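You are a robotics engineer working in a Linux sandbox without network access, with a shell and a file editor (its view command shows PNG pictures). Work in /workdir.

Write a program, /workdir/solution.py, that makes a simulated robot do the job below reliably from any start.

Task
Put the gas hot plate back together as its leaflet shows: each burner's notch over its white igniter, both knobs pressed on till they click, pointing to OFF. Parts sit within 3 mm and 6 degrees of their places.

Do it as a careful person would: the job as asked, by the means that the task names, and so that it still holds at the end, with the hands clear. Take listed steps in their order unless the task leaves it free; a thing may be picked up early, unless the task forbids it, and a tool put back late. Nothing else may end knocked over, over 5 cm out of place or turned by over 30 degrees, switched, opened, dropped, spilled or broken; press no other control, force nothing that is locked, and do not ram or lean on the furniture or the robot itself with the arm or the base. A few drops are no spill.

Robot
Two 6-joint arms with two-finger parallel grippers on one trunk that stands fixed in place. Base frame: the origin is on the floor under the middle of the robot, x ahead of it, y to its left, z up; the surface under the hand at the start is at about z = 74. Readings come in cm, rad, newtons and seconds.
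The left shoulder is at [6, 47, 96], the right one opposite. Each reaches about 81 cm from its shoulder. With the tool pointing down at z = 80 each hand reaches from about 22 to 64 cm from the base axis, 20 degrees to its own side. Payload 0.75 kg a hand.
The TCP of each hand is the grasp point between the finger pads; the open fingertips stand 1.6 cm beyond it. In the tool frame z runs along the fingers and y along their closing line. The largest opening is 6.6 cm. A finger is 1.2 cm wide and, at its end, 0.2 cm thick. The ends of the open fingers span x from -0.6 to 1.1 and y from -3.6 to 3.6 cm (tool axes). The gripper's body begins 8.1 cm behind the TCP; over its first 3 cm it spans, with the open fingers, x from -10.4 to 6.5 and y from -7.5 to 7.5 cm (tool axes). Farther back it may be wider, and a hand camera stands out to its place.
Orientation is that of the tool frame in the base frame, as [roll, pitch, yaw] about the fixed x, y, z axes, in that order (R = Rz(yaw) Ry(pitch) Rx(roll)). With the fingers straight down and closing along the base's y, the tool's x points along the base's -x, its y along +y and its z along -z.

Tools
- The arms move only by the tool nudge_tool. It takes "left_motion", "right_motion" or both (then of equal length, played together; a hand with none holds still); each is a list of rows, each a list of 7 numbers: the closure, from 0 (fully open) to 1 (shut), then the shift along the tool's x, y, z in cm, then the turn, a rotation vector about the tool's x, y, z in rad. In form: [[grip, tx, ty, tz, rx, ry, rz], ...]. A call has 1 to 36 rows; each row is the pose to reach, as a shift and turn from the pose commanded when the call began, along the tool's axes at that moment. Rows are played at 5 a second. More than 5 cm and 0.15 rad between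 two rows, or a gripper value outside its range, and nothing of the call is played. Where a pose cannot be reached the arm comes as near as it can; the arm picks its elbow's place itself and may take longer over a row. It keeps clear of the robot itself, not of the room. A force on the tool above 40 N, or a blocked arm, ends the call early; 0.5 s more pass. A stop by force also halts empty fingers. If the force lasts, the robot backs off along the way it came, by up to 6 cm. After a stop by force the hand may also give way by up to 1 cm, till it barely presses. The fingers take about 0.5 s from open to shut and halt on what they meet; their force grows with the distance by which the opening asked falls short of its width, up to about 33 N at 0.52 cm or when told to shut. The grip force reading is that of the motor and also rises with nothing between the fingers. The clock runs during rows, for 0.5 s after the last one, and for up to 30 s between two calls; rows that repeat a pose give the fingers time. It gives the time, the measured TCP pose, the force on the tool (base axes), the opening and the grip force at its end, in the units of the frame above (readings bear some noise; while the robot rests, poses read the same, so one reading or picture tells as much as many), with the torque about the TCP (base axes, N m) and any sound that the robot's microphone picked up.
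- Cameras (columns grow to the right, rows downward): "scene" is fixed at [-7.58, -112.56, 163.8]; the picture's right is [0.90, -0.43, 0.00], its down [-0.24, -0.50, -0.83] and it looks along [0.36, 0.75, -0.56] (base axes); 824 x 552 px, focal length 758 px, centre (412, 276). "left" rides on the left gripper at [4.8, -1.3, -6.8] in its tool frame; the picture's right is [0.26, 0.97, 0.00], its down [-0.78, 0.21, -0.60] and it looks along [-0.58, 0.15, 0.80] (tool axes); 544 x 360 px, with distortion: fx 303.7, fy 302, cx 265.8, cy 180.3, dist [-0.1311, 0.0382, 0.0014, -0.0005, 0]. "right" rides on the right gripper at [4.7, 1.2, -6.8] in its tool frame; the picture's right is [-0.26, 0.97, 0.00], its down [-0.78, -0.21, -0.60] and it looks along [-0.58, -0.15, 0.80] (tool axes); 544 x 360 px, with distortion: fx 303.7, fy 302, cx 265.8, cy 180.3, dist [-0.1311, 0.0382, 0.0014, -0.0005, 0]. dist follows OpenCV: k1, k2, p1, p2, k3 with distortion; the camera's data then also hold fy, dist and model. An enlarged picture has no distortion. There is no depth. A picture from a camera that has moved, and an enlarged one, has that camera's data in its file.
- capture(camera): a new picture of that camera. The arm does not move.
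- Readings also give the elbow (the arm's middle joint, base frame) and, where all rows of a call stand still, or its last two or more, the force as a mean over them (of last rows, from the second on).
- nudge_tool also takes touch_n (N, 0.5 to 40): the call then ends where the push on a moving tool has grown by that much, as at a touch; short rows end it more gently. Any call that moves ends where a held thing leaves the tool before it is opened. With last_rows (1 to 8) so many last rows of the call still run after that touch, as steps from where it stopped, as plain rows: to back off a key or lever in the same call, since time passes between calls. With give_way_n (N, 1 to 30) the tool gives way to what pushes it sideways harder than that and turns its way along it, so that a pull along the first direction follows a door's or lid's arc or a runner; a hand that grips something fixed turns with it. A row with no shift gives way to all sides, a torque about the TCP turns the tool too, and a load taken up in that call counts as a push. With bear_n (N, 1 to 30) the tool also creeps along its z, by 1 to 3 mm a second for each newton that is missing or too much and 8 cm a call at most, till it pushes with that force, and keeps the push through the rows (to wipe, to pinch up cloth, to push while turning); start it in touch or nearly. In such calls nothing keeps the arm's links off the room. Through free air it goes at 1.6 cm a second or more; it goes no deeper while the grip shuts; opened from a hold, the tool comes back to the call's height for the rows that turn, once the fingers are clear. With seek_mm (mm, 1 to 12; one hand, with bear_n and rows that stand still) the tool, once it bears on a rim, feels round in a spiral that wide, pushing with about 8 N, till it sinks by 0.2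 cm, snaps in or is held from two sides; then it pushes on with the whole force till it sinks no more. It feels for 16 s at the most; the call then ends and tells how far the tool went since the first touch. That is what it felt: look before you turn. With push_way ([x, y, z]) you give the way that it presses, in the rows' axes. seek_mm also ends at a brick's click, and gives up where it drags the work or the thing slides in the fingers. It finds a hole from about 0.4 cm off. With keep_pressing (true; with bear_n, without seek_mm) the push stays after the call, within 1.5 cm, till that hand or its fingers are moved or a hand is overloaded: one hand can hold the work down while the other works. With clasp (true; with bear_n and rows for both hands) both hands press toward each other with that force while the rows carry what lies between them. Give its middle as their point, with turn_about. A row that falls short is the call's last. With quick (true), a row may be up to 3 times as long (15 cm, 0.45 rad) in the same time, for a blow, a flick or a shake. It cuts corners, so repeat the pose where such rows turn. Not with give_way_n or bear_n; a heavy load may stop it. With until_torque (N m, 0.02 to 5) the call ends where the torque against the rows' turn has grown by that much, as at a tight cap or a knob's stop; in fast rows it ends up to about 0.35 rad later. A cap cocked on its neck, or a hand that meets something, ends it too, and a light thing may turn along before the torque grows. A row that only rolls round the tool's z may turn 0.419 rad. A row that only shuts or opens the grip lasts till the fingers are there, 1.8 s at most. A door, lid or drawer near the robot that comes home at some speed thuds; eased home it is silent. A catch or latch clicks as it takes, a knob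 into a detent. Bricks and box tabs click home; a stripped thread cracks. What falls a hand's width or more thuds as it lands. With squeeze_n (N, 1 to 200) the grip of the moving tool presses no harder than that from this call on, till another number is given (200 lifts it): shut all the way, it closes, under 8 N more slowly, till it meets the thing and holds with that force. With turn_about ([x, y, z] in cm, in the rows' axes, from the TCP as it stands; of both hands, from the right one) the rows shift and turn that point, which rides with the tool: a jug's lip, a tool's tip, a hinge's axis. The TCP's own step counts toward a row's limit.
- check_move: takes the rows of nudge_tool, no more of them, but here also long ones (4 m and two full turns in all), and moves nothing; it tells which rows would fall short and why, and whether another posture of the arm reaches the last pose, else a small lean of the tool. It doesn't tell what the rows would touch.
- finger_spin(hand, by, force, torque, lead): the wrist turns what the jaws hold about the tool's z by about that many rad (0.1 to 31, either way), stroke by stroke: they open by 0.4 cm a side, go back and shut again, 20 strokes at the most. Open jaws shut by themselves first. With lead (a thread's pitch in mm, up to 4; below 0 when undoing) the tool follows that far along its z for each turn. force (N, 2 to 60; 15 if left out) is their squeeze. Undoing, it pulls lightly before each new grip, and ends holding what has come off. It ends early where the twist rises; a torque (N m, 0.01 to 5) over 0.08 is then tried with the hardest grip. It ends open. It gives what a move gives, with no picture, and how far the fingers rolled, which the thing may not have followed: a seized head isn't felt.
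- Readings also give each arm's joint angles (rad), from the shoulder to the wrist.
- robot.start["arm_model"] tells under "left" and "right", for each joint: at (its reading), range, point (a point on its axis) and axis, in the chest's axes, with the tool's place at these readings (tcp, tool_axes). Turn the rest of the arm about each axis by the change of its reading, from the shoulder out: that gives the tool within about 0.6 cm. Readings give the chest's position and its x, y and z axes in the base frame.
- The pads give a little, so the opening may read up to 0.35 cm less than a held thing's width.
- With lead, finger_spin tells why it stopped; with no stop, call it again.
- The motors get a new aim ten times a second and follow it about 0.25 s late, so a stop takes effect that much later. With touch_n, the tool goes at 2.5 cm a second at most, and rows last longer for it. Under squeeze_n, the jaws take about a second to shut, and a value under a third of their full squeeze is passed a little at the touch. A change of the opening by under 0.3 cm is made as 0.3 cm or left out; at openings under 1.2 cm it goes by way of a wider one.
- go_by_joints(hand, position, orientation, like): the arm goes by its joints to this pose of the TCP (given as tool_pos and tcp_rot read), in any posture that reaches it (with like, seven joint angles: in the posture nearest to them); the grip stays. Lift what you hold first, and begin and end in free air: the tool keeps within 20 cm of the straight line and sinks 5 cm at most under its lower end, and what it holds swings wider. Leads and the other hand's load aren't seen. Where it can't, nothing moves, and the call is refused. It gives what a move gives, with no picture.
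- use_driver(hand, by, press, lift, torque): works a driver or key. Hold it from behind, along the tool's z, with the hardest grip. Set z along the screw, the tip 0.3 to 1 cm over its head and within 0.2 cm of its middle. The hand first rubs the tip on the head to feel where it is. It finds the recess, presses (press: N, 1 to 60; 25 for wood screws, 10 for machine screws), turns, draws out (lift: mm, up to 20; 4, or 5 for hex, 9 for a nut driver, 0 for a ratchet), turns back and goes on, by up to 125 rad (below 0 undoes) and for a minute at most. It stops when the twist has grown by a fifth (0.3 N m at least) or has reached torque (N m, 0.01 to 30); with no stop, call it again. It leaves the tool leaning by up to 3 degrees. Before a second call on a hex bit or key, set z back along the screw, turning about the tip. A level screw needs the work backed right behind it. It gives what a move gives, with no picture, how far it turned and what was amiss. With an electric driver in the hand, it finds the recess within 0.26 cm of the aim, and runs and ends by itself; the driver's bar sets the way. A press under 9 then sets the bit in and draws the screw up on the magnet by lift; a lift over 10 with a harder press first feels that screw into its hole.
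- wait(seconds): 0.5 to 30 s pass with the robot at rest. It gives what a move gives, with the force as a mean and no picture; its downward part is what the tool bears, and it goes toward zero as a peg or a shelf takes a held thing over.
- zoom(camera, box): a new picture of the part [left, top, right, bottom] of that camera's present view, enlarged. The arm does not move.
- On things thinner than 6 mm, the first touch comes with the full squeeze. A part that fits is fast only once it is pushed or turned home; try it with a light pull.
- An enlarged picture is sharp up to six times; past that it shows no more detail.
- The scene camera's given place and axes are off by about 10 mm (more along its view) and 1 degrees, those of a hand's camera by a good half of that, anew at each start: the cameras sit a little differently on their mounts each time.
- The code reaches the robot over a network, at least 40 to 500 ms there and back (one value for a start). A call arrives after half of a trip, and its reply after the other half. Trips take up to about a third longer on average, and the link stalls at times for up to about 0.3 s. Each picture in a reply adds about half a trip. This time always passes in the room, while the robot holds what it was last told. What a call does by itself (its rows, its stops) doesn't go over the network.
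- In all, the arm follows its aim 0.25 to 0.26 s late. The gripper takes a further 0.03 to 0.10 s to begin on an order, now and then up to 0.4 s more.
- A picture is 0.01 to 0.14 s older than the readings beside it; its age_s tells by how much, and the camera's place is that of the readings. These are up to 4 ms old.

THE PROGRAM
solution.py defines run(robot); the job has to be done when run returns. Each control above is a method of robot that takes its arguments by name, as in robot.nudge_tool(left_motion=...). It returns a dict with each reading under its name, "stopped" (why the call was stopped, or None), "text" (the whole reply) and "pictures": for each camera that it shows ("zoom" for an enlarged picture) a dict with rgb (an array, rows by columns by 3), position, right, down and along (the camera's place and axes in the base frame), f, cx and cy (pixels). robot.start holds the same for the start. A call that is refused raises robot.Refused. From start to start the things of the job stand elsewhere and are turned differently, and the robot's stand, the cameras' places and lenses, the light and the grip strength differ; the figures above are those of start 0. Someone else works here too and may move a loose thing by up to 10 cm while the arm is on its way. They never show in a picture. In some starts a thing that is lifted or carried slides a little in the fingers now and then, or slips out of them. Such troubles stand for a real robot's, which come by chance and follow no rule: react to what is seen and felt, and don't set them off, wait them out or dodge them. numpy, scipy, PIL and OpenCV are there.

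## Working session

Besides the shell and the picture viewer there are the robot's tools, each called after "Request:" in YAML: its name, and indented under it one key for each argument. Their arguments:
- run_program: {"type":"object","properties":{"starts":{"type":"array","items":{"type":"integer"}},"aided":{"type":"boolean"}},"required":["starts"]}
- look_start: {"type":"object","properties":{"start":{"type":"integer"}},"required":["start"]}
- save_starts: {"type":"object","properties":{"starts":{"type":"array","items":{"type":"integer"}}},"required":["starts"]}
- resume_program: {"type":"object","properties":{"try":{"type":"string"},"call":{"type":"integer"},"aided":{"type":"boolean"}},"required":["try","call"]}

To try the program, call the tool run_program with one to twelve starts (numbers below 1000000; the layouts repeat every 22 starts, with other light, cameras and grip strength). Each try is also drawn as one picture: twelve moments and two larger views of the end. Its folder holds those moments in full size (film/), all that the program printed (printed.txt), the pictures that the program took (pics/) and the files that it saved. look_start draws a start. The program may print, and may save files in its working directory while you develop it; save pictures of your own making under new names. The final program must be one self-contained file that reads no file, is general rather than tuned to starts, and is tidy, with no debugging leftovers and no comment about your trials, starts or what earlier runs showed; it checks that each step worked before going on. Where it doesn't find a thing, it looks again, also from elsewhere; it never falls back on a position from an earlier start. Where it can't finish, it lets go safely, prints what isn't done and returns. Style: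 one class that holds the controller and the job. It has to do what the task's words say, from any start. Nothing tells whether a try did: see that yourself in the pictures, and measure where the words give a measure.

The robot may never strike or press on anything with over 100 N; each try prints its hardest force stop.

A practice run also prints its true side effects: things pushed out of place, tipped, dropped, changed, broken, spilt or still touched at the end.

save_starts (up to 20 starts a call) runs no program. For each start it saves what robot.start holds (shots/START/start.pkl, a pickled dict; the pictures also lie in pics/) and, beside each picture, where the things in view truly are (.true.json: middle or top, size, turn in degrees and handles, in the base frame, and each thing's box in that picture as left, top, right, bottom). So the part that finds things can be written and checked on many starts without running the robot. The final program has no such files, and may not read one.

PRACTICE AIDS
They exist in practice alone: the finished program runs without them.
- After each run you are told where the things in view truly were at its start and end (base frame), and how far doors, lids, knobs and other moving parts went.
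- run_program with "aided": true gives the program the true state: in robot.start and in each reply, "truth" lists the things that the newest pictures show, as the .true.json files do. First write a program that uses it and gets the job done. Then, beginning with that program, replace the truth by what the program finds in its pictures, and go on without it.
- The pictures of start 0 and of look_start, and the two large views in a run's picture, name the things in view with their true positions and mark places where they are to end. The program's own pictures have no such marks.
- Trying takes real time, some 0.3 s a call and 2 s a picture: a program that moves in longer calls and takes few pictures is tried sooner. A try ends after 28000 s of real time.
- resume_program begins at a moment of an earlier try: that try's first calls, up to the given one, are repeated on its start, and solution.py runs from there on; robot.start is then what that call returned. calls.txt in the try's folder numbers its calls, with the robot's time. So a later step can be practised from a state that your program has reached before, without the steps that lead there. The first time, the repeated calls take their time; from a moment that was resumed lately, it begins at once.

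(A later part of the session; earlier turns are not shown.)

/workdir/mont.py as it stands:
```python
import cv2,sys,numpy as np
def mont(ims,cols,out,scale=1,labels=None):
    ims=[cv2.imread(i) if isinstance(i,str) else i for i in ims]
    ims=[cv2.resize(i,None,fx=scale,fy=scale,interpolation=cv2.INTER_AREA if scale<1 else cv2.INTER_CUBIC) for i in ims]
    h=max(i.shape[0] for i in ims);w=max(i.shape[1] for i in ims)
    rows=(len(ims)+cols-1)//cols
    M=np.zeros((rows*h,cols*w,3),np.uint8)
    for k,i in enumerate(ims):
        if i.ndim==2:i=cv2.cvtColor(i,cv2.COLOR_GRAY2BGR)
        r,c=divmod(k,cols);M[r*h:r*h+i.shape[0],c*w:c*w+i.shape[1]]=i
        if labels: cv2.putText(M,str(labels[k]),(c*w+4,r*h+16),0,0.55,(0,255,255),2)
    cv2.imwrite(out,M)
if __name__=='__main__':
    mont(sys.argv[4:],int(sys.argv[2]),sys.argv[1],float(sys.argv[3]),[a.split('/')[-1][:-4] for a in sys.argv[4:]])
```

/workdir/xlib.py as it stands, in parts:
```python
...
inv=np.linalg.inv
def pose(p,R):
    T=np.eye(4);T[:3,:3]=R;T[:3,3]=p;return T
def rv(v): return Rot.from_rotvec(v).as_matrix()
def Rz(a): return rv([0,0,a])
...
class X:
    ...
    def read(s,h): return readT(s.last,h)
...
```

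View /workdir/v/a.png

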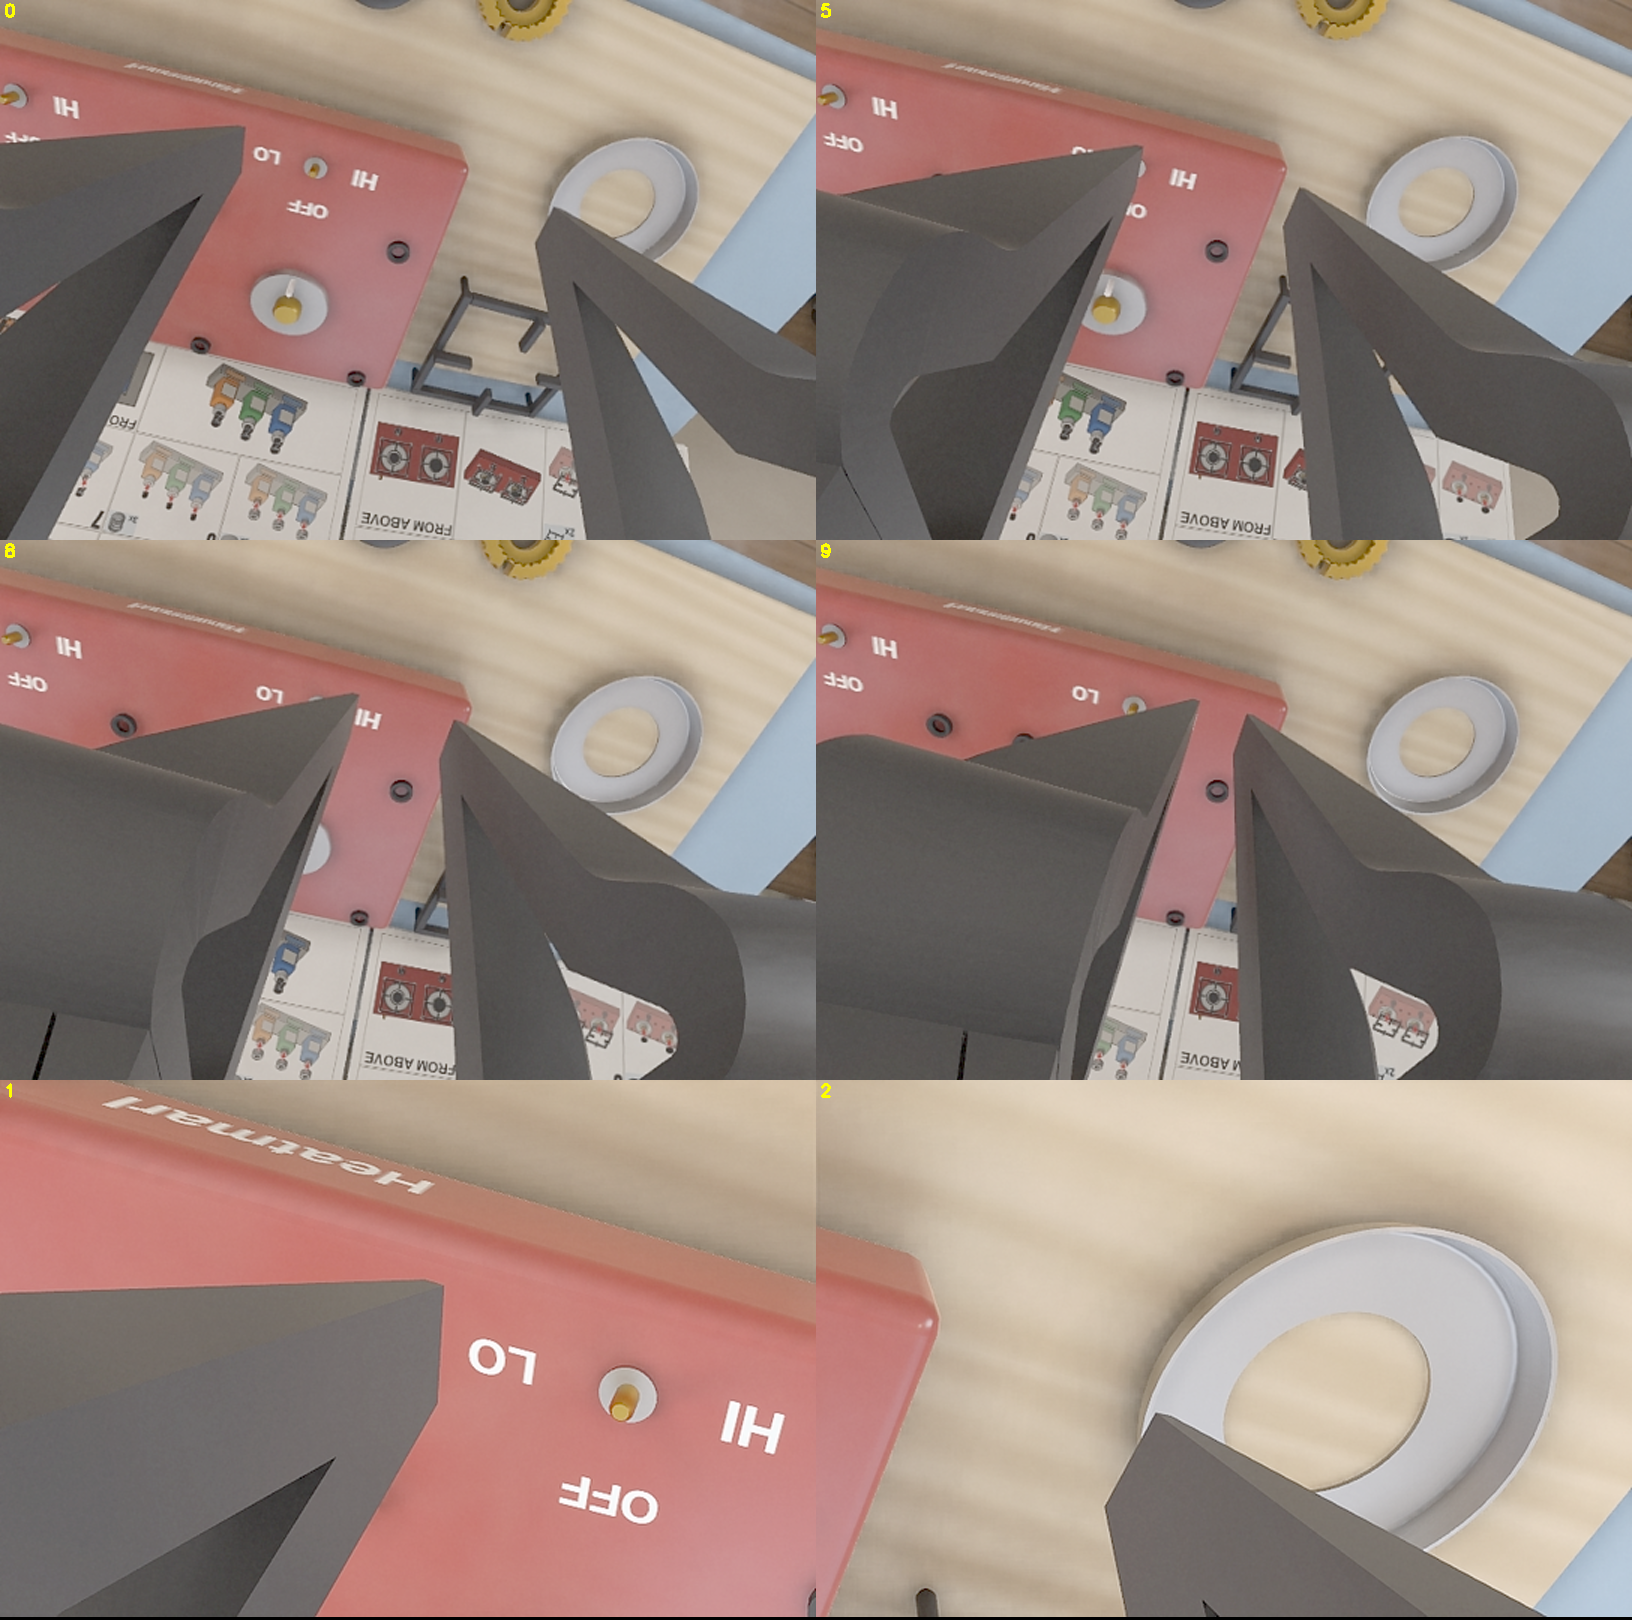

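```bash
cd /workdir; cat > geo0.py <<'E'
import json,cv2,numpy as np
from xlib import *
np.set_printoptions(precision=2,suppress=True)
j=json.load(open('runs/003_start1/pics/008_zoom.json'))
R=np.c_[j['right'],j['down'],j['along']];c=np.array(j['position'])
def bp(u,v,z):
    d=R@[(u-j['cx'])/j['f'],(v-j['cy'])/j['f'],1];return c+d*(z-c[2])/d[2]
S=np.array([bp(u,v,81) for u,v in [(168,298),(343,389),(289,184),(458,264),(338,139),(505,214),(440,42),(601,110)]])
print(S,S.mean(0))
for n,(u,v,z) in dict(pegL=(315,267,82.4),pegS=(472,111,82.4),bossL=(315,282,81.1),bossS=(472,124,81.1),wL=(465,359,80.5),wS=(614,190,80.5),sL=(466,346,82),ign=(348,276,83.1),c1=(127,318,80.3),c2=(415,478,80.3),c3=(708,137,80.3),c4=(440,27,80.3)).items(): print(n,bp(u,v,z)-S.mean(0))
E
python geo0.py
```

```text
[[ 72.65   3.16  81.  ]
 [ 59.2    3.54  81.  ]
 [ 72.48 -10.32  81.  ]
 [ 59.06  -9.93  81.  ]
 [ 72.33 -16.18  81.  ]
 [ 58.93 -15.88  81.  ]
 [ 72.2  -29.75  81.  ]
 [ 58.76 -29.3   81.  ]] [ 65.7  -13.08  81.  ]
pegL [0.03 9.85 1.4 ]
pegS [-0.28 -9.43  1.4 ]
bossL [0.   9.85 0.1 ]
bossS [-0.27 -9.64  0.1 ]
wL [-11.11   9.84  -0.5 ]
wS [-11.42  -9.6   -0.5 ]
sL [-11.25  10.17   1.  ]
ign [-2.53  9.99  2.1 ]
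c1 [ 8.46 18.6  -0.7 ]
c2 [-13.49  19.67  -0.7 ]
c3 [-14.17 -18.57  -0.7 ]
c4 [  7.9 -19.1  -0.7]
```

```bash
cd /workdir; cat > vis0.py <<'E'
import numpy as np, cv2
from types import SimpleNamespace as NS
from scipy.ndimage import gaussian_filter1d
from xlib import *
GROUND,RED,BLACK,STEEL,BRASS,WHITE,SHEEN=range(7)
CONTRAST=np.zeros((7,7,3))
def _c(a,b,w): CONTRAST[a,b]=w;CONTRAST[b,a]=-np.array(w)
_c(RED,GROUND,(0.8,-1.3,0));_c(RED,BLACK,(1,-.4,0));_c(RED,STEEL,(.6,-.7,-.5));_c(RED,WHITE,(0,-.5,-.5));_c(RED,BRASS,(.5,-1.5,1))
_c(BLACK,GROUND,(-.4,-.4,-.2));_c(BLACK,STEEL,(-.4,-.4,-.2));_c(BLACK,BRASS,(-.8,-.4,0));_c(BLACK,WHITE,(-.3,-.3,-.3))
_c(BRASS,GROUND,(.3,0,-1.2));_c(BRASS,STEEL,(.5,0,-1));_c(STEEL,GROUND,(-1,0,1.4));_c(STEEL,SHEEN,(-1,0,1.4))
def tube(x,y,rin,rout,z0,z1,top,side=None,rnd=0): return (x,y,rin,rout,z0,z1,top,top if side is None else side,rnd)
def box(x0,x1,y0,y1,z0,z1,mat,rnd=0): return (x0,x1,y0,y1,z0,z1,mat,rnd)
def build(tubes=(),boxes=(),step=0.25):
    tubes=np.array(tubes,float).reshape(-1,9);boxes=np.array(boxes,float).reshape(-1,8)
    P,T,Rr=[],[],[]
    for t in tubes:
        rnd=t[8];t[3]-=rnd;t[4]+=rnd;t[5]-=rnd
        for r in t[2:4]:
            if r>0:
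                n=int(np.clip(round(r,1)*6.3/step,12,72));a=(np.arange(n)+.5)*2*np.pi/n
                for z in (t[4:6] if t[5]-t[4]>0.05 else t[5:6]):
                    P.append(np.c_[t[0]+r*np.cos(a),t[1]+r*np.sin(a),np.full(n,z)]);T.append(np.c_[-np.sin(a),np.cos(a),0*a]);Rr.append(np.full(n,rnd))
    for b in boxes:
        b[:6]+=b[7]*np.array([1,-1]*3);lim=b[:6].reshape(3,2);flat=b[5]-b[4]<0.05
        for ax in range(2 if flat else 3):
            L=lim[ax,1]-lim[ax,0];n=int(np.clip(round(L,1)/step,1,40));o=[k for k in range(3) if k!=ax]
            for i in lim[o[0]]:
                for j in (lim[2,1:] if flat else lim[o[1]]):
                    p=np.zeros((n,3));p[:,ax]=lim[ax,0]+L*(np.arange(n)+.5)/n;p[:,o[0]]=i;p[:,o[1]]=j
                    P.append(p);T.append(np.tile(np.eye(3)[ax],(n,1)));Rr.append(np.full(n,b[7]))
    return NS(tubes=tubes,boxes=boxes,points=np.vstack(P),tangents=np.vstack(T),rounding=np.concatenate(Rr))
def cast(m,eye,D):
    D=np.where(np.abs(D)<1e-9,1e-9,D);ts=[np.full((len(D),1),1e6)];ms=[np.zeros((len(D),1))]
    if len(m.tubes):
        t=m.tubes;ox,oy=eye[0]-t[:,0],eye[1]-t[:,1];a=(D[:,:1]**2+D[:,1:2]**2);b=(D[:,:1]*ox+D[:,1:2]*oy)/a;c=ox*ox+oy*oy
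        za,zb=(t[:,4]-eye[2])/D[:,2:],(t[:,5]-eye[2])/D[:,2:];z0,z1=np.minimum(za,zb),np.maximum(za,zb)
        do=b*b-(c-t[:,3]**2)/a;ho=np.sqrt(np.maximum(do,0));hi=np.sqrt(np.maximum(b*b-(c-t[:,2]**2)/a,0))
        near=np.maximum(z0,-b-ho);near=np.where(np.abs(near+b)<hi,hi-b,near)
        ts.append(np.where((do>0)&(near<np.minimum(z1,ho-b))&(near>0),near,1e7));ms.append(np.where(near==z0,t[:,6],t[:,7]))
    if len(m.boxes):
        near,far=-1e9,1e9
        for k in range(3):
            a,b=(m.boxes[:,2*k]-eye[k])/D[:,k:k+1],(m.boxes[:,2*k+1]-eye[k])/D[:,k:k+1]
            near=np.maximum(near,np.minimum(a,b));far=np.minimum(far,np.maximum(a,b))
        ts.append(np.where((near<far)&(near>0),near,1e7));ms.append(np.broadcast_to(m.boxes[:,6],near.shape))
    ts,ms=np.hstack(ts),np.hstack(ms);k=ts.argmin(1);i=np.arange(len(D))
    return ts[i,k],ms[i,k].astype(int)
def unit(v): return v/np.linalg.norm(v,axis=-1,keepdims=True)
def contour(m,eye):
    P,T,Rr=[m.points],[m.tangents],[m.rounding]
    for t in m.tubes:
        d=eye[:2]-t[:2];L=np.hypot(*d)
        if t[5]-t[4]>0.3:
            for s in(1,-1):
                a=np.arctan2(d[1],d[0])+s*np.arccos(min(1,t[3]/L));z=t[4]+(t[5]-t[4])*np.array([.2,.4,.6,.8])
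                P.append(np.c_[np.full(4,t[0]+t[3]*np.cos(a)),np.full(4,t[1]+t[3]*np.sin(a)),z]);T.append(np.tile([0,0,1.],(4,1)));Rr.append(np.full(4,t[8]))
    P,T,Rr=np.vstack(P),np.vstack(T),np.concatenate(Rr)
    N=unit(np.cross(T,P-eye)+1e-9)
    return P,N,Rr
def tf(T,P): return P@T[:3,:3].T+T[:3,3]
def project(pic,P):
    z=np.maximum(P[...,2],0.1);x,y=P[...,0]/z,P[...,1]/z
    if 'dist' in pic:
        k1,k2,p1,p2,_=pic['dist'];r=np.minimum(x*x+y*y,3);k=1+k1*r+k2*r*r
        x,y=x*k+2*p1*x*y+p2*(r+2*x*x),y*k+p1*(r+2*y*y)+2*p2*x*y
    return np.stack([pic['f']*x+pic['cx']+OFF,pic.get('fy',pic['f'])*y+pic['cy']+OFF],-1)
OFF=-0.5
def unproject(pic,uv):
    K=np.array([[pic['f'],0,pic['cx']+OFF],[0,pic.get('fy',pic['f']),pic['cy']+OFF],[0,0,1]])
    xy=cv2.undistortPointsIter(np.array(uv,float).reshape(-1,1,2),K,np.array(pic.get('dist',np.zeros(5))),None,None,(3,30,1e-6)).reshape(-1,2)
    return np.c_[xy,np.ones(len(xy))]
def edges(m,T,pic,free,others=()):
    "T: model->camera"
    eye=inv(T)[:3,3];P,N,Rr=contour(m,eye);C=tf(T,P);uv=project(pic,C);H,W=free.shape
    i=np.nonzero((C[:,2]>2)&(uv[:,0]>3)&(uv[:,0]<W-4)&(uv[:,1]>3)&(uv[:,1]<H-4))[0]
    i=i[free[uv[i,1].astype(int),uv[i,0].astype(int)]]
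    D=np.vstack([P[i]+0.02*N[i],P[i]-0.02*N[i]])-eye
    t,mat=cast(m,eye,D)
    for om,oT in others:
        A=inv(oT)@T;t2,m2=cast(om,tf(A,eye),D@A[:3,:3].T);mat=np.where(t2<t,m2,mat);t=np.minimum(t,t2)
    t=t.reshape(2,-1);mat=mat.reshape(2,-1);L=np.linalg.norm(P[i]-eye,axis=1)
    w=CONTRAST[mat[0],mat[1]];ok=w.any(1)&(np.abs(t.min(0)-1)*L<0.25)
    sg=np.where(t[0]>t[1],1,-1)[ok];i=i[ok];w=w[ok]
    Q=P[i]+(Rr[i]*sg)[:,None]*N[i]
    return NS(P=Q,N=N[i],w=w,index=i,sign=sg,mat=mat[:,ok])
def image_normals(pic,T,e):
    C=tf(T,e.P);N=e.N@T[:3,:3].T;uv=project(pic,C);t=unit(project(pic,C+0.01*np.cross(N,unit(C)))-uv);n=np.c_[-t[:,1],t[:,0]]
    n*=np.sign(((project(pic,C+0.01*N)-uv)*n).sum(1))[:,None]
    return uv,n
def search(img,uv,n,w,reach):
    s=np.arange(-reach-3,reach+3.01,0.5);t=np.c_[-n[:,1],n[:,0]];prof=0
    for o in(-1,0,1):
        xy=((uv+o*t)[:,None]+s[None,:,None]*n[:,None]).astype(np.float32)
        prof=prof+np.einsum('nsc,nc->ns',cv2.remap(img,xy[...,0],xy[...,1],cv2.INTER_LINEAR,borderMode=cv2.BORDER_REPLICATE),w)/3
    g=2*gaussian_filter1d(prof,1.4,axis=1,order=1)
    a,b,c=g[:,5:-7],g[:,6:-6],g[:,7:-5];s=s[6:-6]
    score=np.where((b>a)&(b>=c)&(b>2),np.minimum(b,25+0.2*b),0)*np.exp(-.5*(s/(0.7*reach))**2)
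    k=score.argmax(1);i=np.arange(len(k));a,b,c=a[i,k],b[i,k],c[i,k]
    return s[k]+0.25*np.clip((a-c)/np.minimum(a-2*b+c,-1e-6),-1,1),np.where(score[i,k]>0,b,0)
def twist(x): return pose(x[:3],rv(x[3:]))
def untwist(T): return np.r_[T[:3,3],Rot.from_matrix(T[:3,:3]).as_rotvec()]
def jac(pic,T,P,n):
    C=tf(T,P);uv=project(pic,C)
    g=np.stack([((project(pic,C+1e-3*T[:3,k])-uv)*n).sum(1)/1e-3 for k in range(3)],1)
    return np.c_[g,np.cross(P,g)]
def fit(m,T,pic,free,info,reaches=(12,8,5,3,2,2),others=(),T0=None):
    img=pic['rgb'].astype(np.float32);T0=T if T0 is None else T0
    for k,reach in enumerate(reaches):
        if k%2==0: e=edges(m,T,pic,free,others)
        if len(e.P)<8: return None
        uv,n=image_normals(pic,T,e);d,st=search(img,uv,n,e.w,reach);J=jac(pic,T,e.P,n);x=np.zeros(6);x0=untwist(inv(T)@T0)
        for it in range(6):
            r=d-J@x;sc=max(0.35,reach*0.5*0.7**it*(0.6 if reach<=3 else 1));w=np.minimum(st/15,1)/(1+(r/sc)**2)**2/sc**2*0.15
            A=(J.T*w)@J;x=np.linalg.solve(A+info,(J.T*w)@d+info@x0)
        T=T@twist(x)
    r=d-J@x;good=(np.abs(r)<0.9)&(st>3)
    return NS(T=T,A=A,e=e,target=uv+d[:,None]*n,n=n,w=w,r=r,good=good,score=good.mean(),count=good.sum())
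def shift_search(m,T,pic,free,reach=40,others=()):
    e=edges(m,T,pic,free,others)
    if len(e.P)<8:return T
    uv,n=image_normals(pic,T,e);k=np.random.default_rng(0).permutation(len(uv))[:250];uv,n,w=uv[k],n[k],e.w[k]
    img=cv2.GaussianBlur(pic['rgb'].astype(np.float32),(0,0),2);G=np.concatenate([cv2.Sobel(img,-1,1,0),cv2.Sobel(img,-1,0,1)],2)/8*free[...,None]
    G=np.pad(G,((reach+40,)*2,(reach+40,)*2,(0,0)));W=np.c_[w*n[:,:1],w*n[:,1:]];best=(-1,);c=uv.mean(0)
    for a in(0,-.035,.035):
        p=np.round((uv-c)@Rz(a)[:2,:2].T+c).astype(int)+40;S=0
        for (x,y),ww in zip(p,W): S=S+np.clip(G[y:y+2*reach+1:2,x:x+2*reach+1:2]@ww,0,5)
        j=np.unravel_index(S.argmax(),S.shape)
        if S.max()>best[0]: best=(S.max(),a,np.array(j[::-1])*2-reach)
    a,b=unit(unproject(pic,[c,c+best[2]]))
    return pose([0,0,0],rv(b*best[1])@rv(np.cross(a,b)))@T
def draw(pic,T,e,good=None,scale=2,im=None):
    if im is None: im=cv2.resize((255*(pic['rgb'][...,::-1]/255.)**0.7).astype(np.uint8),None,fx=scale,fy=scale,interpolation=cv2.INTER_CUBIC)
    uv=(project(pic,tf(T,e.P))+0.5)*scale-0.5
    for k,p in enumerate(uv): cv2.circle(im,tuple(np.round(p*16).astype(int)),14,(0,255,0) if good is None or good[k] else (255,0,255),-1,cv2.LINE_AA,4)
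    return im
def campose(p): return pose(p['position'],np.c_[p['right'],p['down'],p['along']])
E
cat > geo1.py <<'E'
from vis0 import *
import json
from mont import mont
np.set_printoptions(precision=3,suppress=True,linewidth=150)
G0=dict(bx=2.8,by=9.5,sp=6.6,sro=0.8,sri=0.45,sh=0.5,br=2.8,bh=0.6,pl=1.0,ps=0.8,ph=1.9,wr=0.8,kx=-8.2,kr=0.3,kh=1.5,hx=11,hy=19,rnd=0.5)
def plate(g,extra=True):
    g=NS(**g);tb=[];bx=[box(-g.hx,g.hx,-g.hy,g.hy,-4.5,0,RED,g.rnd)]
    for s in(1,-1):
        y=s*g.by
        tb+=[tube(g.bx+i*g.sp,y+j*g.sp,0,g.sro,0,g.sh,BLACK) for i in(1,-1) for j in(1,-1)]
        tb+=[tube(g.bx,y,0,g.br,0,g.bh,STEEL),tube(g.kx,y,0,g.wr,0,0.04,STEEL),tube(g.kx,y,0,g.kr,0,g.kh,BRASS,rnd=.08),tube(g.bx,y,0,g.pl if s>0 else g.ps,0.3,g.ph,BRASS,rnd=0.2)]
    return build(tb,bx)
def load(f):
    p=json.load(open(f+'.json'));p['rgb']=cv2.imread(f+'.png')[...,::-1].copy();return p
if __name__=='__main__':
    p=load('runs/003_start1/pics/008_zoom');W=pose([62.9,-13.1,80.5],Rz(np.radians(-1)));m=plate(G0);free=np.ones(p['rgb'].shape[:2],bool)
    T=inv(campose(p))@W;info=np.diag([1,1,1,400,400,400.])*.1
    f=fit(m,T,p,free,info);print(f.score,f.T)
    a=draw(p,f.T,f.e,f.good);cv2.imwrite('v/a.png',a)
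    # rectified
    s=40;X,Y=np.meshgrid(np.arange(2,-12,-1/s),np.arange(20,0,-1/s),indexing='ij');uv=project(p,tf(f.T,np.stack([X,Y,0*X],-1))).astype(np.float32)
    pickle.dump(f.T,open('v/T008.pkl','wb'))
E
python geo1.py
```

```text
0.6354009077155824 [[ -0.816  -0.578   0.004  10.47 ]
 [ -0.412   0.578  -0.704  -5.725]
 [  0.405  -0.576  -0.71  126.847]
 [  0.      0.      0.      1.   ]]
```

View /workdir/v/a.png

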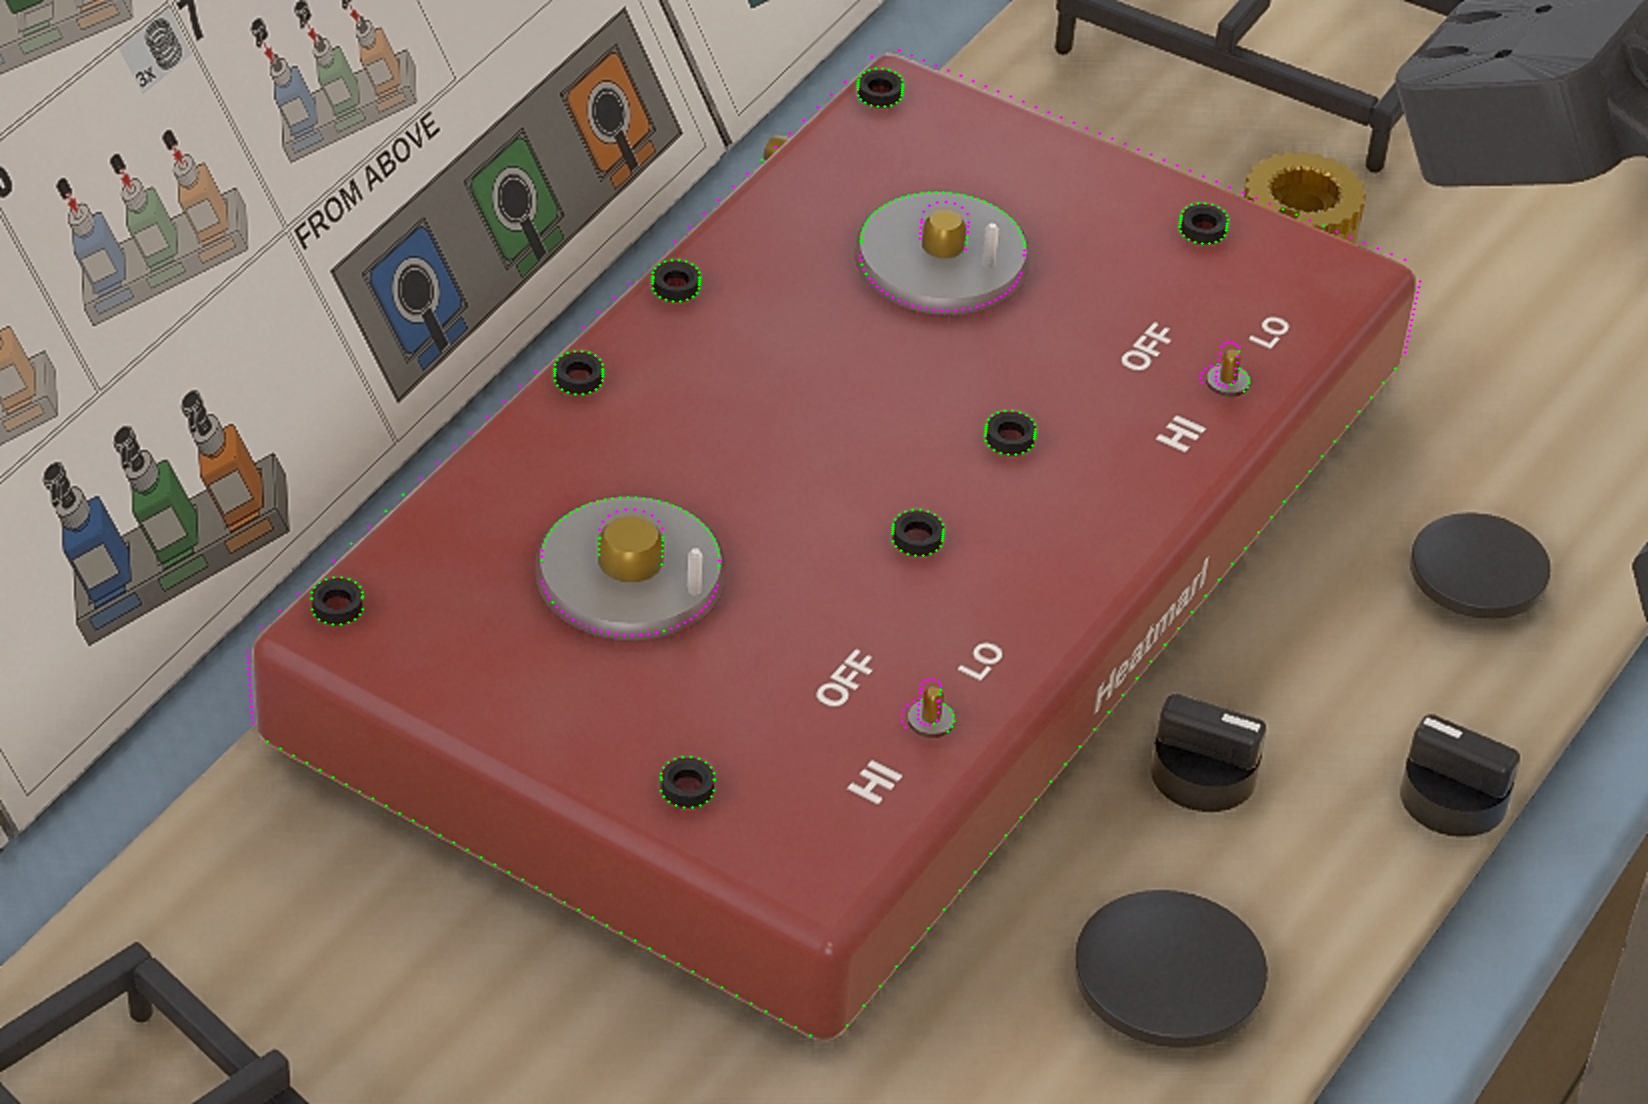

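```bash
cd /workdir; cat > fing0.py <<'E'
from vis0 import *
from scipy.optimize import least_squares
from mont import mont
np.set_printoptions(precision=3,suppress=True,linewidth=150)
MOUNT={'left':pose([4.77,-1.27,-6.83],rv([-0.544,-0.419,1.265])),'right':pose([4.77,1.27,-6.83],rv([-0.449,-0.582,1.760]))}
def fpts(g,w):
    a,b,zt,t,dx,dy,dxb,dw=g;P=[];T=[];N=[];w=w/2+dw
    for s in(1,-1):
        Ai=np.array([a,s*w,zt]);Bi=np.array([b,s*w,zt]);Ao=np.array([a,s*(w+t),zt]);c=np.array([0.2,s*(w+.3),0])
        for p,q,n in((Ai+(Bi-Ai)*.1,Ai+(Bi-Ai)*.9,10),(Ao+.1*np.array([dx,s*dy,-1]),Ao+2.5*np.array([dx,s*dy,-1]),16),(Bi+.1*np.array([dxb,0,-1]),Bi+3.5*np.array([dxb,0,-1]),16),(Ai+(Ao-Ai)*.35,Ai+(Ao-Ai)*.65,2)):
            P.append(np.linspace(p,q,n));T.append(np.tile(unit(q-p),(n,1)));N.append(np.tile(c,(n,1)))
    return np.vstack(P),np.vstack(T),np.vstack(N)
def fedges(g,w,M):
    P,T,c=fpts(g,w);N=unit(np.cross(T,P-M[:3,3]));N*=np.sign(((P-c)*N).sum(1))[:,None]
    return NS(P=P,N=N,w=np.tile([.45,.35,.2],(len(P),1)))
if __name__=='__main__':
    st,L=pickle.load(open('runs/006_start0/log.pkl','rb'));pic=L[0]['pic']
    def res(x):
        a,b,zt,t,dx,dy,dxb=x[:7];M=inv(MOUNT['left']@twist(np.r_[x[7:10],0,0,0]));r=[]
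        pr=lambda p:project(pic,tf(M,np.array(p,float)))*1.5
        for w,s,A,B in((6.59,-1,(244,127),(240,175)),(6.59,1,(554,208),(536,243)),(3.31,-1,(326,147),(322,181)),(3.31,1,(483,188),(467,228)),(1.01,1,(431,174),(417,215))):
            r+=[*(pr([a,s*w/2,zt])-A),*(pr([b,s*w/2,zt])-B)]
        for k,(w,s,U) in enumerate(((6.59,-1,(0,145)),(3.31,-1,(30,193)),(2.02,-1,(97,208)),(1.01,1,(675,338)),(3.31,1,(745,355)))):
            l=x[10+k];r+=[*(pr([a+dx*l,s*(w/2+t+dy*l),zt-l])-U)]
        for k,(w,s,U) in enumerate(((6.59,-1,(48,540)),(6.59,1,(598,540)),(3.31,-1,(183,540)),(3.31,1,(496,540)))):
            l=x[15+k];r+=[*(pr([b+dxb*l,s*w/2,zt-l])-U)]
        return np.r_[r,x[7:10]/.3,(t-.2)*30,(zt-1.6)*30]
    s=least_squares(res,[.8,-.4,1.6,.2,.2,.5,-.1,0,0,0]+[3]*9);print(s.x,s.fun)
    g=np.r_[s.x[:7],0]
    # automatic
    obs=[]
    for r in (0,4,5):
        st,L=pickle.load(open(f'runs/006_start{r}/log.pkl','rb'))
        for h in('left','right'):
            obs.append((h,[(l['pic'],l['read'][h+'_grip_width']) for l in L if l['hand']==h and l['tag'][0]=='g' and l['tag']!='gz' and l['read'][h+'_grip_width']>1.5]))
    for r in range(40):
        d=pickle.load(open(f'shots/{r}/start.pkl','rb'))
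        for h in('left','right'): obs.append((h,[(d['pictures'][h],6.59)]))
    Ms=[];Cs=[]
    for h,ps in obs:
        pic,w=ps[0];img=pic['rgb'].astype(np.float32);im=cv2.GaussianBlur(np.log(img@np.float32([.45,.35,.2])+10),(0,0),2);gx,gy=cv2.Sobel(im,-1,1,0)/8,cv2.Sobel(im,-1,0,1)/8
        e=fedges(g,w,MOUNT[h]);uv,n=image_normals(pic,inv(MOUNT[h]),e)
        D=np.mgrid[-1.2:1.21:.08,-1.2:1.21:.08,-1.2:1.21:.15].reshape(3,-1).T
        U=project(pic,tf(inv(MOUNT[h]),e.P)[None]-D[:,None]).astype(np.float32)
        S=np.clip(cv2.remap(gx,U[...,0],U[...,1],1)*n[:,0]+cv2.remap(gy,U[...,0],U[...,1],1)*n[:,1],-0.02,.06).sum(1)
        Ms.append(MOUNT[h]@twist(np.r_[D[S.argmax()],0,0,0]))
    for reach in(6,4,2,2):
        A=[];out=[];H=np.zeros((8,8));bb=np.zeros(8);keep=[]
        for k,(h,ps) in enumerate(obs):
            Js=[];ds=[];ws=[];Jg=[]
            for pic,w in ps:
                T=inv(Ms[k]);e=fedges(g,w,Ms[k]);uv,n=image_normals(pic,T,e);d,stg=search(pic['rgb'].astype(np.float32),uv,n,e.w,reach)
                ins=(uv>4).all(1)&(uv<[540,356]).all(1)
                Js.append(jac(pic,T,e.P,n));ds.append(d);ws.append(ins*np.minimum(stg/15,1)/(1+(d/(reach*.3))**2)**2)
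                Jg.append(np.stack([((project(pic,tf(T,fpts(g+1e-4*np.eye(8)[j],w)[0]))-uv)*n).sum(1)/1e-4 for j in range(8)],1))
            J,d,w,Jg=np.vstack(Js),np.concatenate(ds),np.concatenate(ws)*4,np.vstack(Jg)
            x0=untwist(Ms[k]@inv(MOUNT[h]));I=np.diag([1/.4**2]*3+[1/.01**2]*3)
            Aa=inv((J.T*w)@J+I);B=(J.T*w)@Jg;ba=(J.T*w)@d+I@x0
            H+=(Jg.T*w)@Jg-B.T@Aa@B;bb+=(Jg.T*w)@d-B.T@Aa@ba;keep.append((Aa,B,ba));out.append((np.abs(d[w>0])<.7).sum()/len(d))
        dg=np.linalg.solve(H+np.eye(8),bb);g=g+dg
        for k,(Aa,B,ba) in enumerate(keep): Ms[k]=inv(inv(Ms[k])@twist(Aa@(ba-B@dg)))
        print(g,np.round(np.percentile(out,[0,10,50]),2))
    E=np.array([np.r_[M[:3,3]-MOUNT[h][:3,3],np.degrees(untwist(inv(MOUNT[h])@M)[3:])] for M,(h,_) in zip(Ms,obs)])
    print(E[:6],E[6:8],E[14:18]);print(E[6::2].mean(0),E[7::2].mean(0),E[6:].std(0),np.abs(E).max(0),out[:6])
    pickle.dump((g,Ms),open('v/fing.pkl','wb'))
    mont([draw(obs[k][1][j][0],inv(Ms[k]),fedges(g,obs[k][1][j][1],Ms[k])) for k,j in((0,3),(3,0))],1,'v/a.png')
E
python fing0.py
```

```text
[ 1.221  0.278  1.6    0.216  0.176  0.47  -0.153  0.251  0.041  0.055  3.543  4.634  4.6    4.87   4.851  6.679  5.99   6.519  6.104] [ -9.046   0.563  -8.056  -3.759  -1.98   -3.425  -2.326  -2.552  -7.018  -0.432 -10.484   7.717  -3.096  -2.223  -2.474  -4.123  -5.025  -1.783
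  -3.907  -3.173   0.218   2.194   0.272   1.401  -0.331  -1.364  -0.52    0.729   1.496  -2.262  -1.945  -0.966   6.529  -1.419  26.802   7.078
  -2.31    0.183   0.835   0.137   0.185   0.473  -0.007]
[ 0.837 -0.169  1.604  0.166  0.242  0.31  -0.164  0.041] [0.08 0.2  0.31]
[ 0.836 -0.181  1.613  0.149  0.244  0.302 -0.166  0.044] [0.49 0.7  0.85]
[ 0.839 -0.179  1.607  0.147  0.246  0.296 -0.167  0.043] [0.6  0.75 0.91]
[ 0.841 -0.176  1.602  0.147  0.247  0.293 -0.168  0.042] [0.6  0.73 0.91]
[[-0.224  0.395 -0.342  0.217 -1.317 -1.016]
 [-0.002 -0.14  -0.583  0.748  1.174  0.638]
 [-0.77   0.388  1.278 -0.269 -1.26  -0.409]
 [-0.107 -0.084  0.046  0.887  1.624  0.076]
 [-0.113  0.099  0.211  0.83  -1.021 -0.826]
 [-0.046 -0.291  0.239  0.308  1.075  0.34 ]] [[-0.188  0.421 -0.316 -0.017 -1.499 -1.105]
 [ 0.019 -0.171 -0.573  0.631  1.359  0.722]] [[-0.732  0.365  1.246 -0.559 -0.965 -0.222]
 [-0.056  0.064 -0.044  0.51   0.687 -0.207]
 [-0.033  0.261  0.244  0.503 -1.992 -0.952]
 [ 0.    -0.346  0.269  0.028  1.426  0.438]]
[-0.017  0.352  0.041  0.259 -1.394 -0.402] [ 0.087 -0.187 -0.113  0.346  1.571  0.318] [0.388 0.358 0.585 0.488 1.554 0.528] [0.943 0.812 1.48  1.688 2.885 1.264] [np.float64(0.7803030303030303), np.float64(0.7518939393939394), np.float64(0.7007575757575758), np.float64(0.6818181818181818), np.float64(0.6287878787878788), np.float64(0.7234848484848485)]
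```

```bash
cd /workdir; python - <<'E'
s=open('fing0.py').read()
s=s.replace("a,b,zt,t,dx,dy,dxb,dw=g;","a,b,zt,t,dx,dy,dxb,dw,dyb,zb=g;").replace("np.array([dxb,0,-1])","np.array([dxb,s*dyb,-1])").replace("Bi=np.array([b,s*w,zt])","Bi=np.array([b,s*w,zt+zb])")
s=s.replace("g=np.r_[s.x[:7],0]","g=np.array([0.841,-0.176,1.602,0.147,0.247,0.293,-0.168,0.042,0,0])").replace("(8,8)","(10,10)").replace("np.zeros(8)","np.zeros(10)").replace("np.eye(8)","np.eye(10)").replace("range(8)],1","range(10)],1").replace("for reach in(6,4,2,2)","for reach in(8,6,4,4,3,2,2)").replace("-1.2:1.21:.15","-1.6:1.61:.15").replace(";print(s.x,s.fun)","")
open('fing0.py','w').write(s)
E
python fing0.py
```

```text
[ 0.9   -0.095  1.464  0.167  0.219  0.377 -0.276 -0.002  0.054  0.007] [0.11 0.13 0.3 ]
[ 0.912 -0.084  1.443  0.163  0.203  0.426 -0.327 -0.009  0.081  0.002] [0.55 0.73 0.9 ]
[ 0.914 -0.082  1.439  0.163  0.199  0.441 -0.347 -0.009  0.092  0.   ] [0.62 0.86 0.94]
[ 0.914 -0.083  1.439  0.163  0.198  0.444 -0.352 -0.009  0.095 -0.001] [0.61 0.88 0.94]
[ 0.913 -0.083  1.439  0.163  0.198  0.444 -0.353 -0.009  0.096 -0.001] [0.65 0.89 0.95]
[ 0.913 -0.084  1.44   0.163  0.198  0.442 -0.353 -0.008  0.096 -0.001] [0.66 0.89 0.95]
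[ 0.913 -0.084  1.44   0.163  0.198  0.442 -0.353 -0.008  0.096 -0.001] [0.66 0.89 0.95]
[[-0.253  0.123 -0.351  0.042  0.18  -0.671]
 [-0.037  0.234 -0.555  0.376 -0.809  0.241]
 [-0.803  0.192  1.268 -0.325  0.084 -0.008]
 [-0.104  0.182  0.08   0.418  0.147 -0.237]
 [-0.061 -0.056  0.246  0.221 -0.196 -0.572]
 [ 0.002 -0.057  0.274 -0.404 -0.168  0.139]] [[-0.255  0.122 -0.329 -0.008  0.177 -0.666]
 [-0.032  0.225 -0.535  0.298 -0.736  0.248]] [[-0.805  0.183  1.281 -0.362  0.139  0.008]
 [-0.11   0.194  0.095  0.385  0.066 -0.258]
 [-0.057 -0.061  0.268  0.123 -0.177 -0.593]
 [-0.006 -0.045  0.291 -0.421 -0.245  0.127]]
[-0.038  0.081  0.057 -0.013  0.11  -0.09 ] [ 0.064  0.134 -0.077 -0.041 -0.16  -0.022] [0.434 0.291 0.6   0.291 0.316 0.378] [1.067 0.653 1.487 0.935 0.842 1.004] [np.float64(0.9602272727272727), np.float64(0.928030303030303), np.float64(0.9204545454545454), np.float64(0.8920454545454546), np.float64(0.8863636363636364), np.float64(0.928030303030303)]
```

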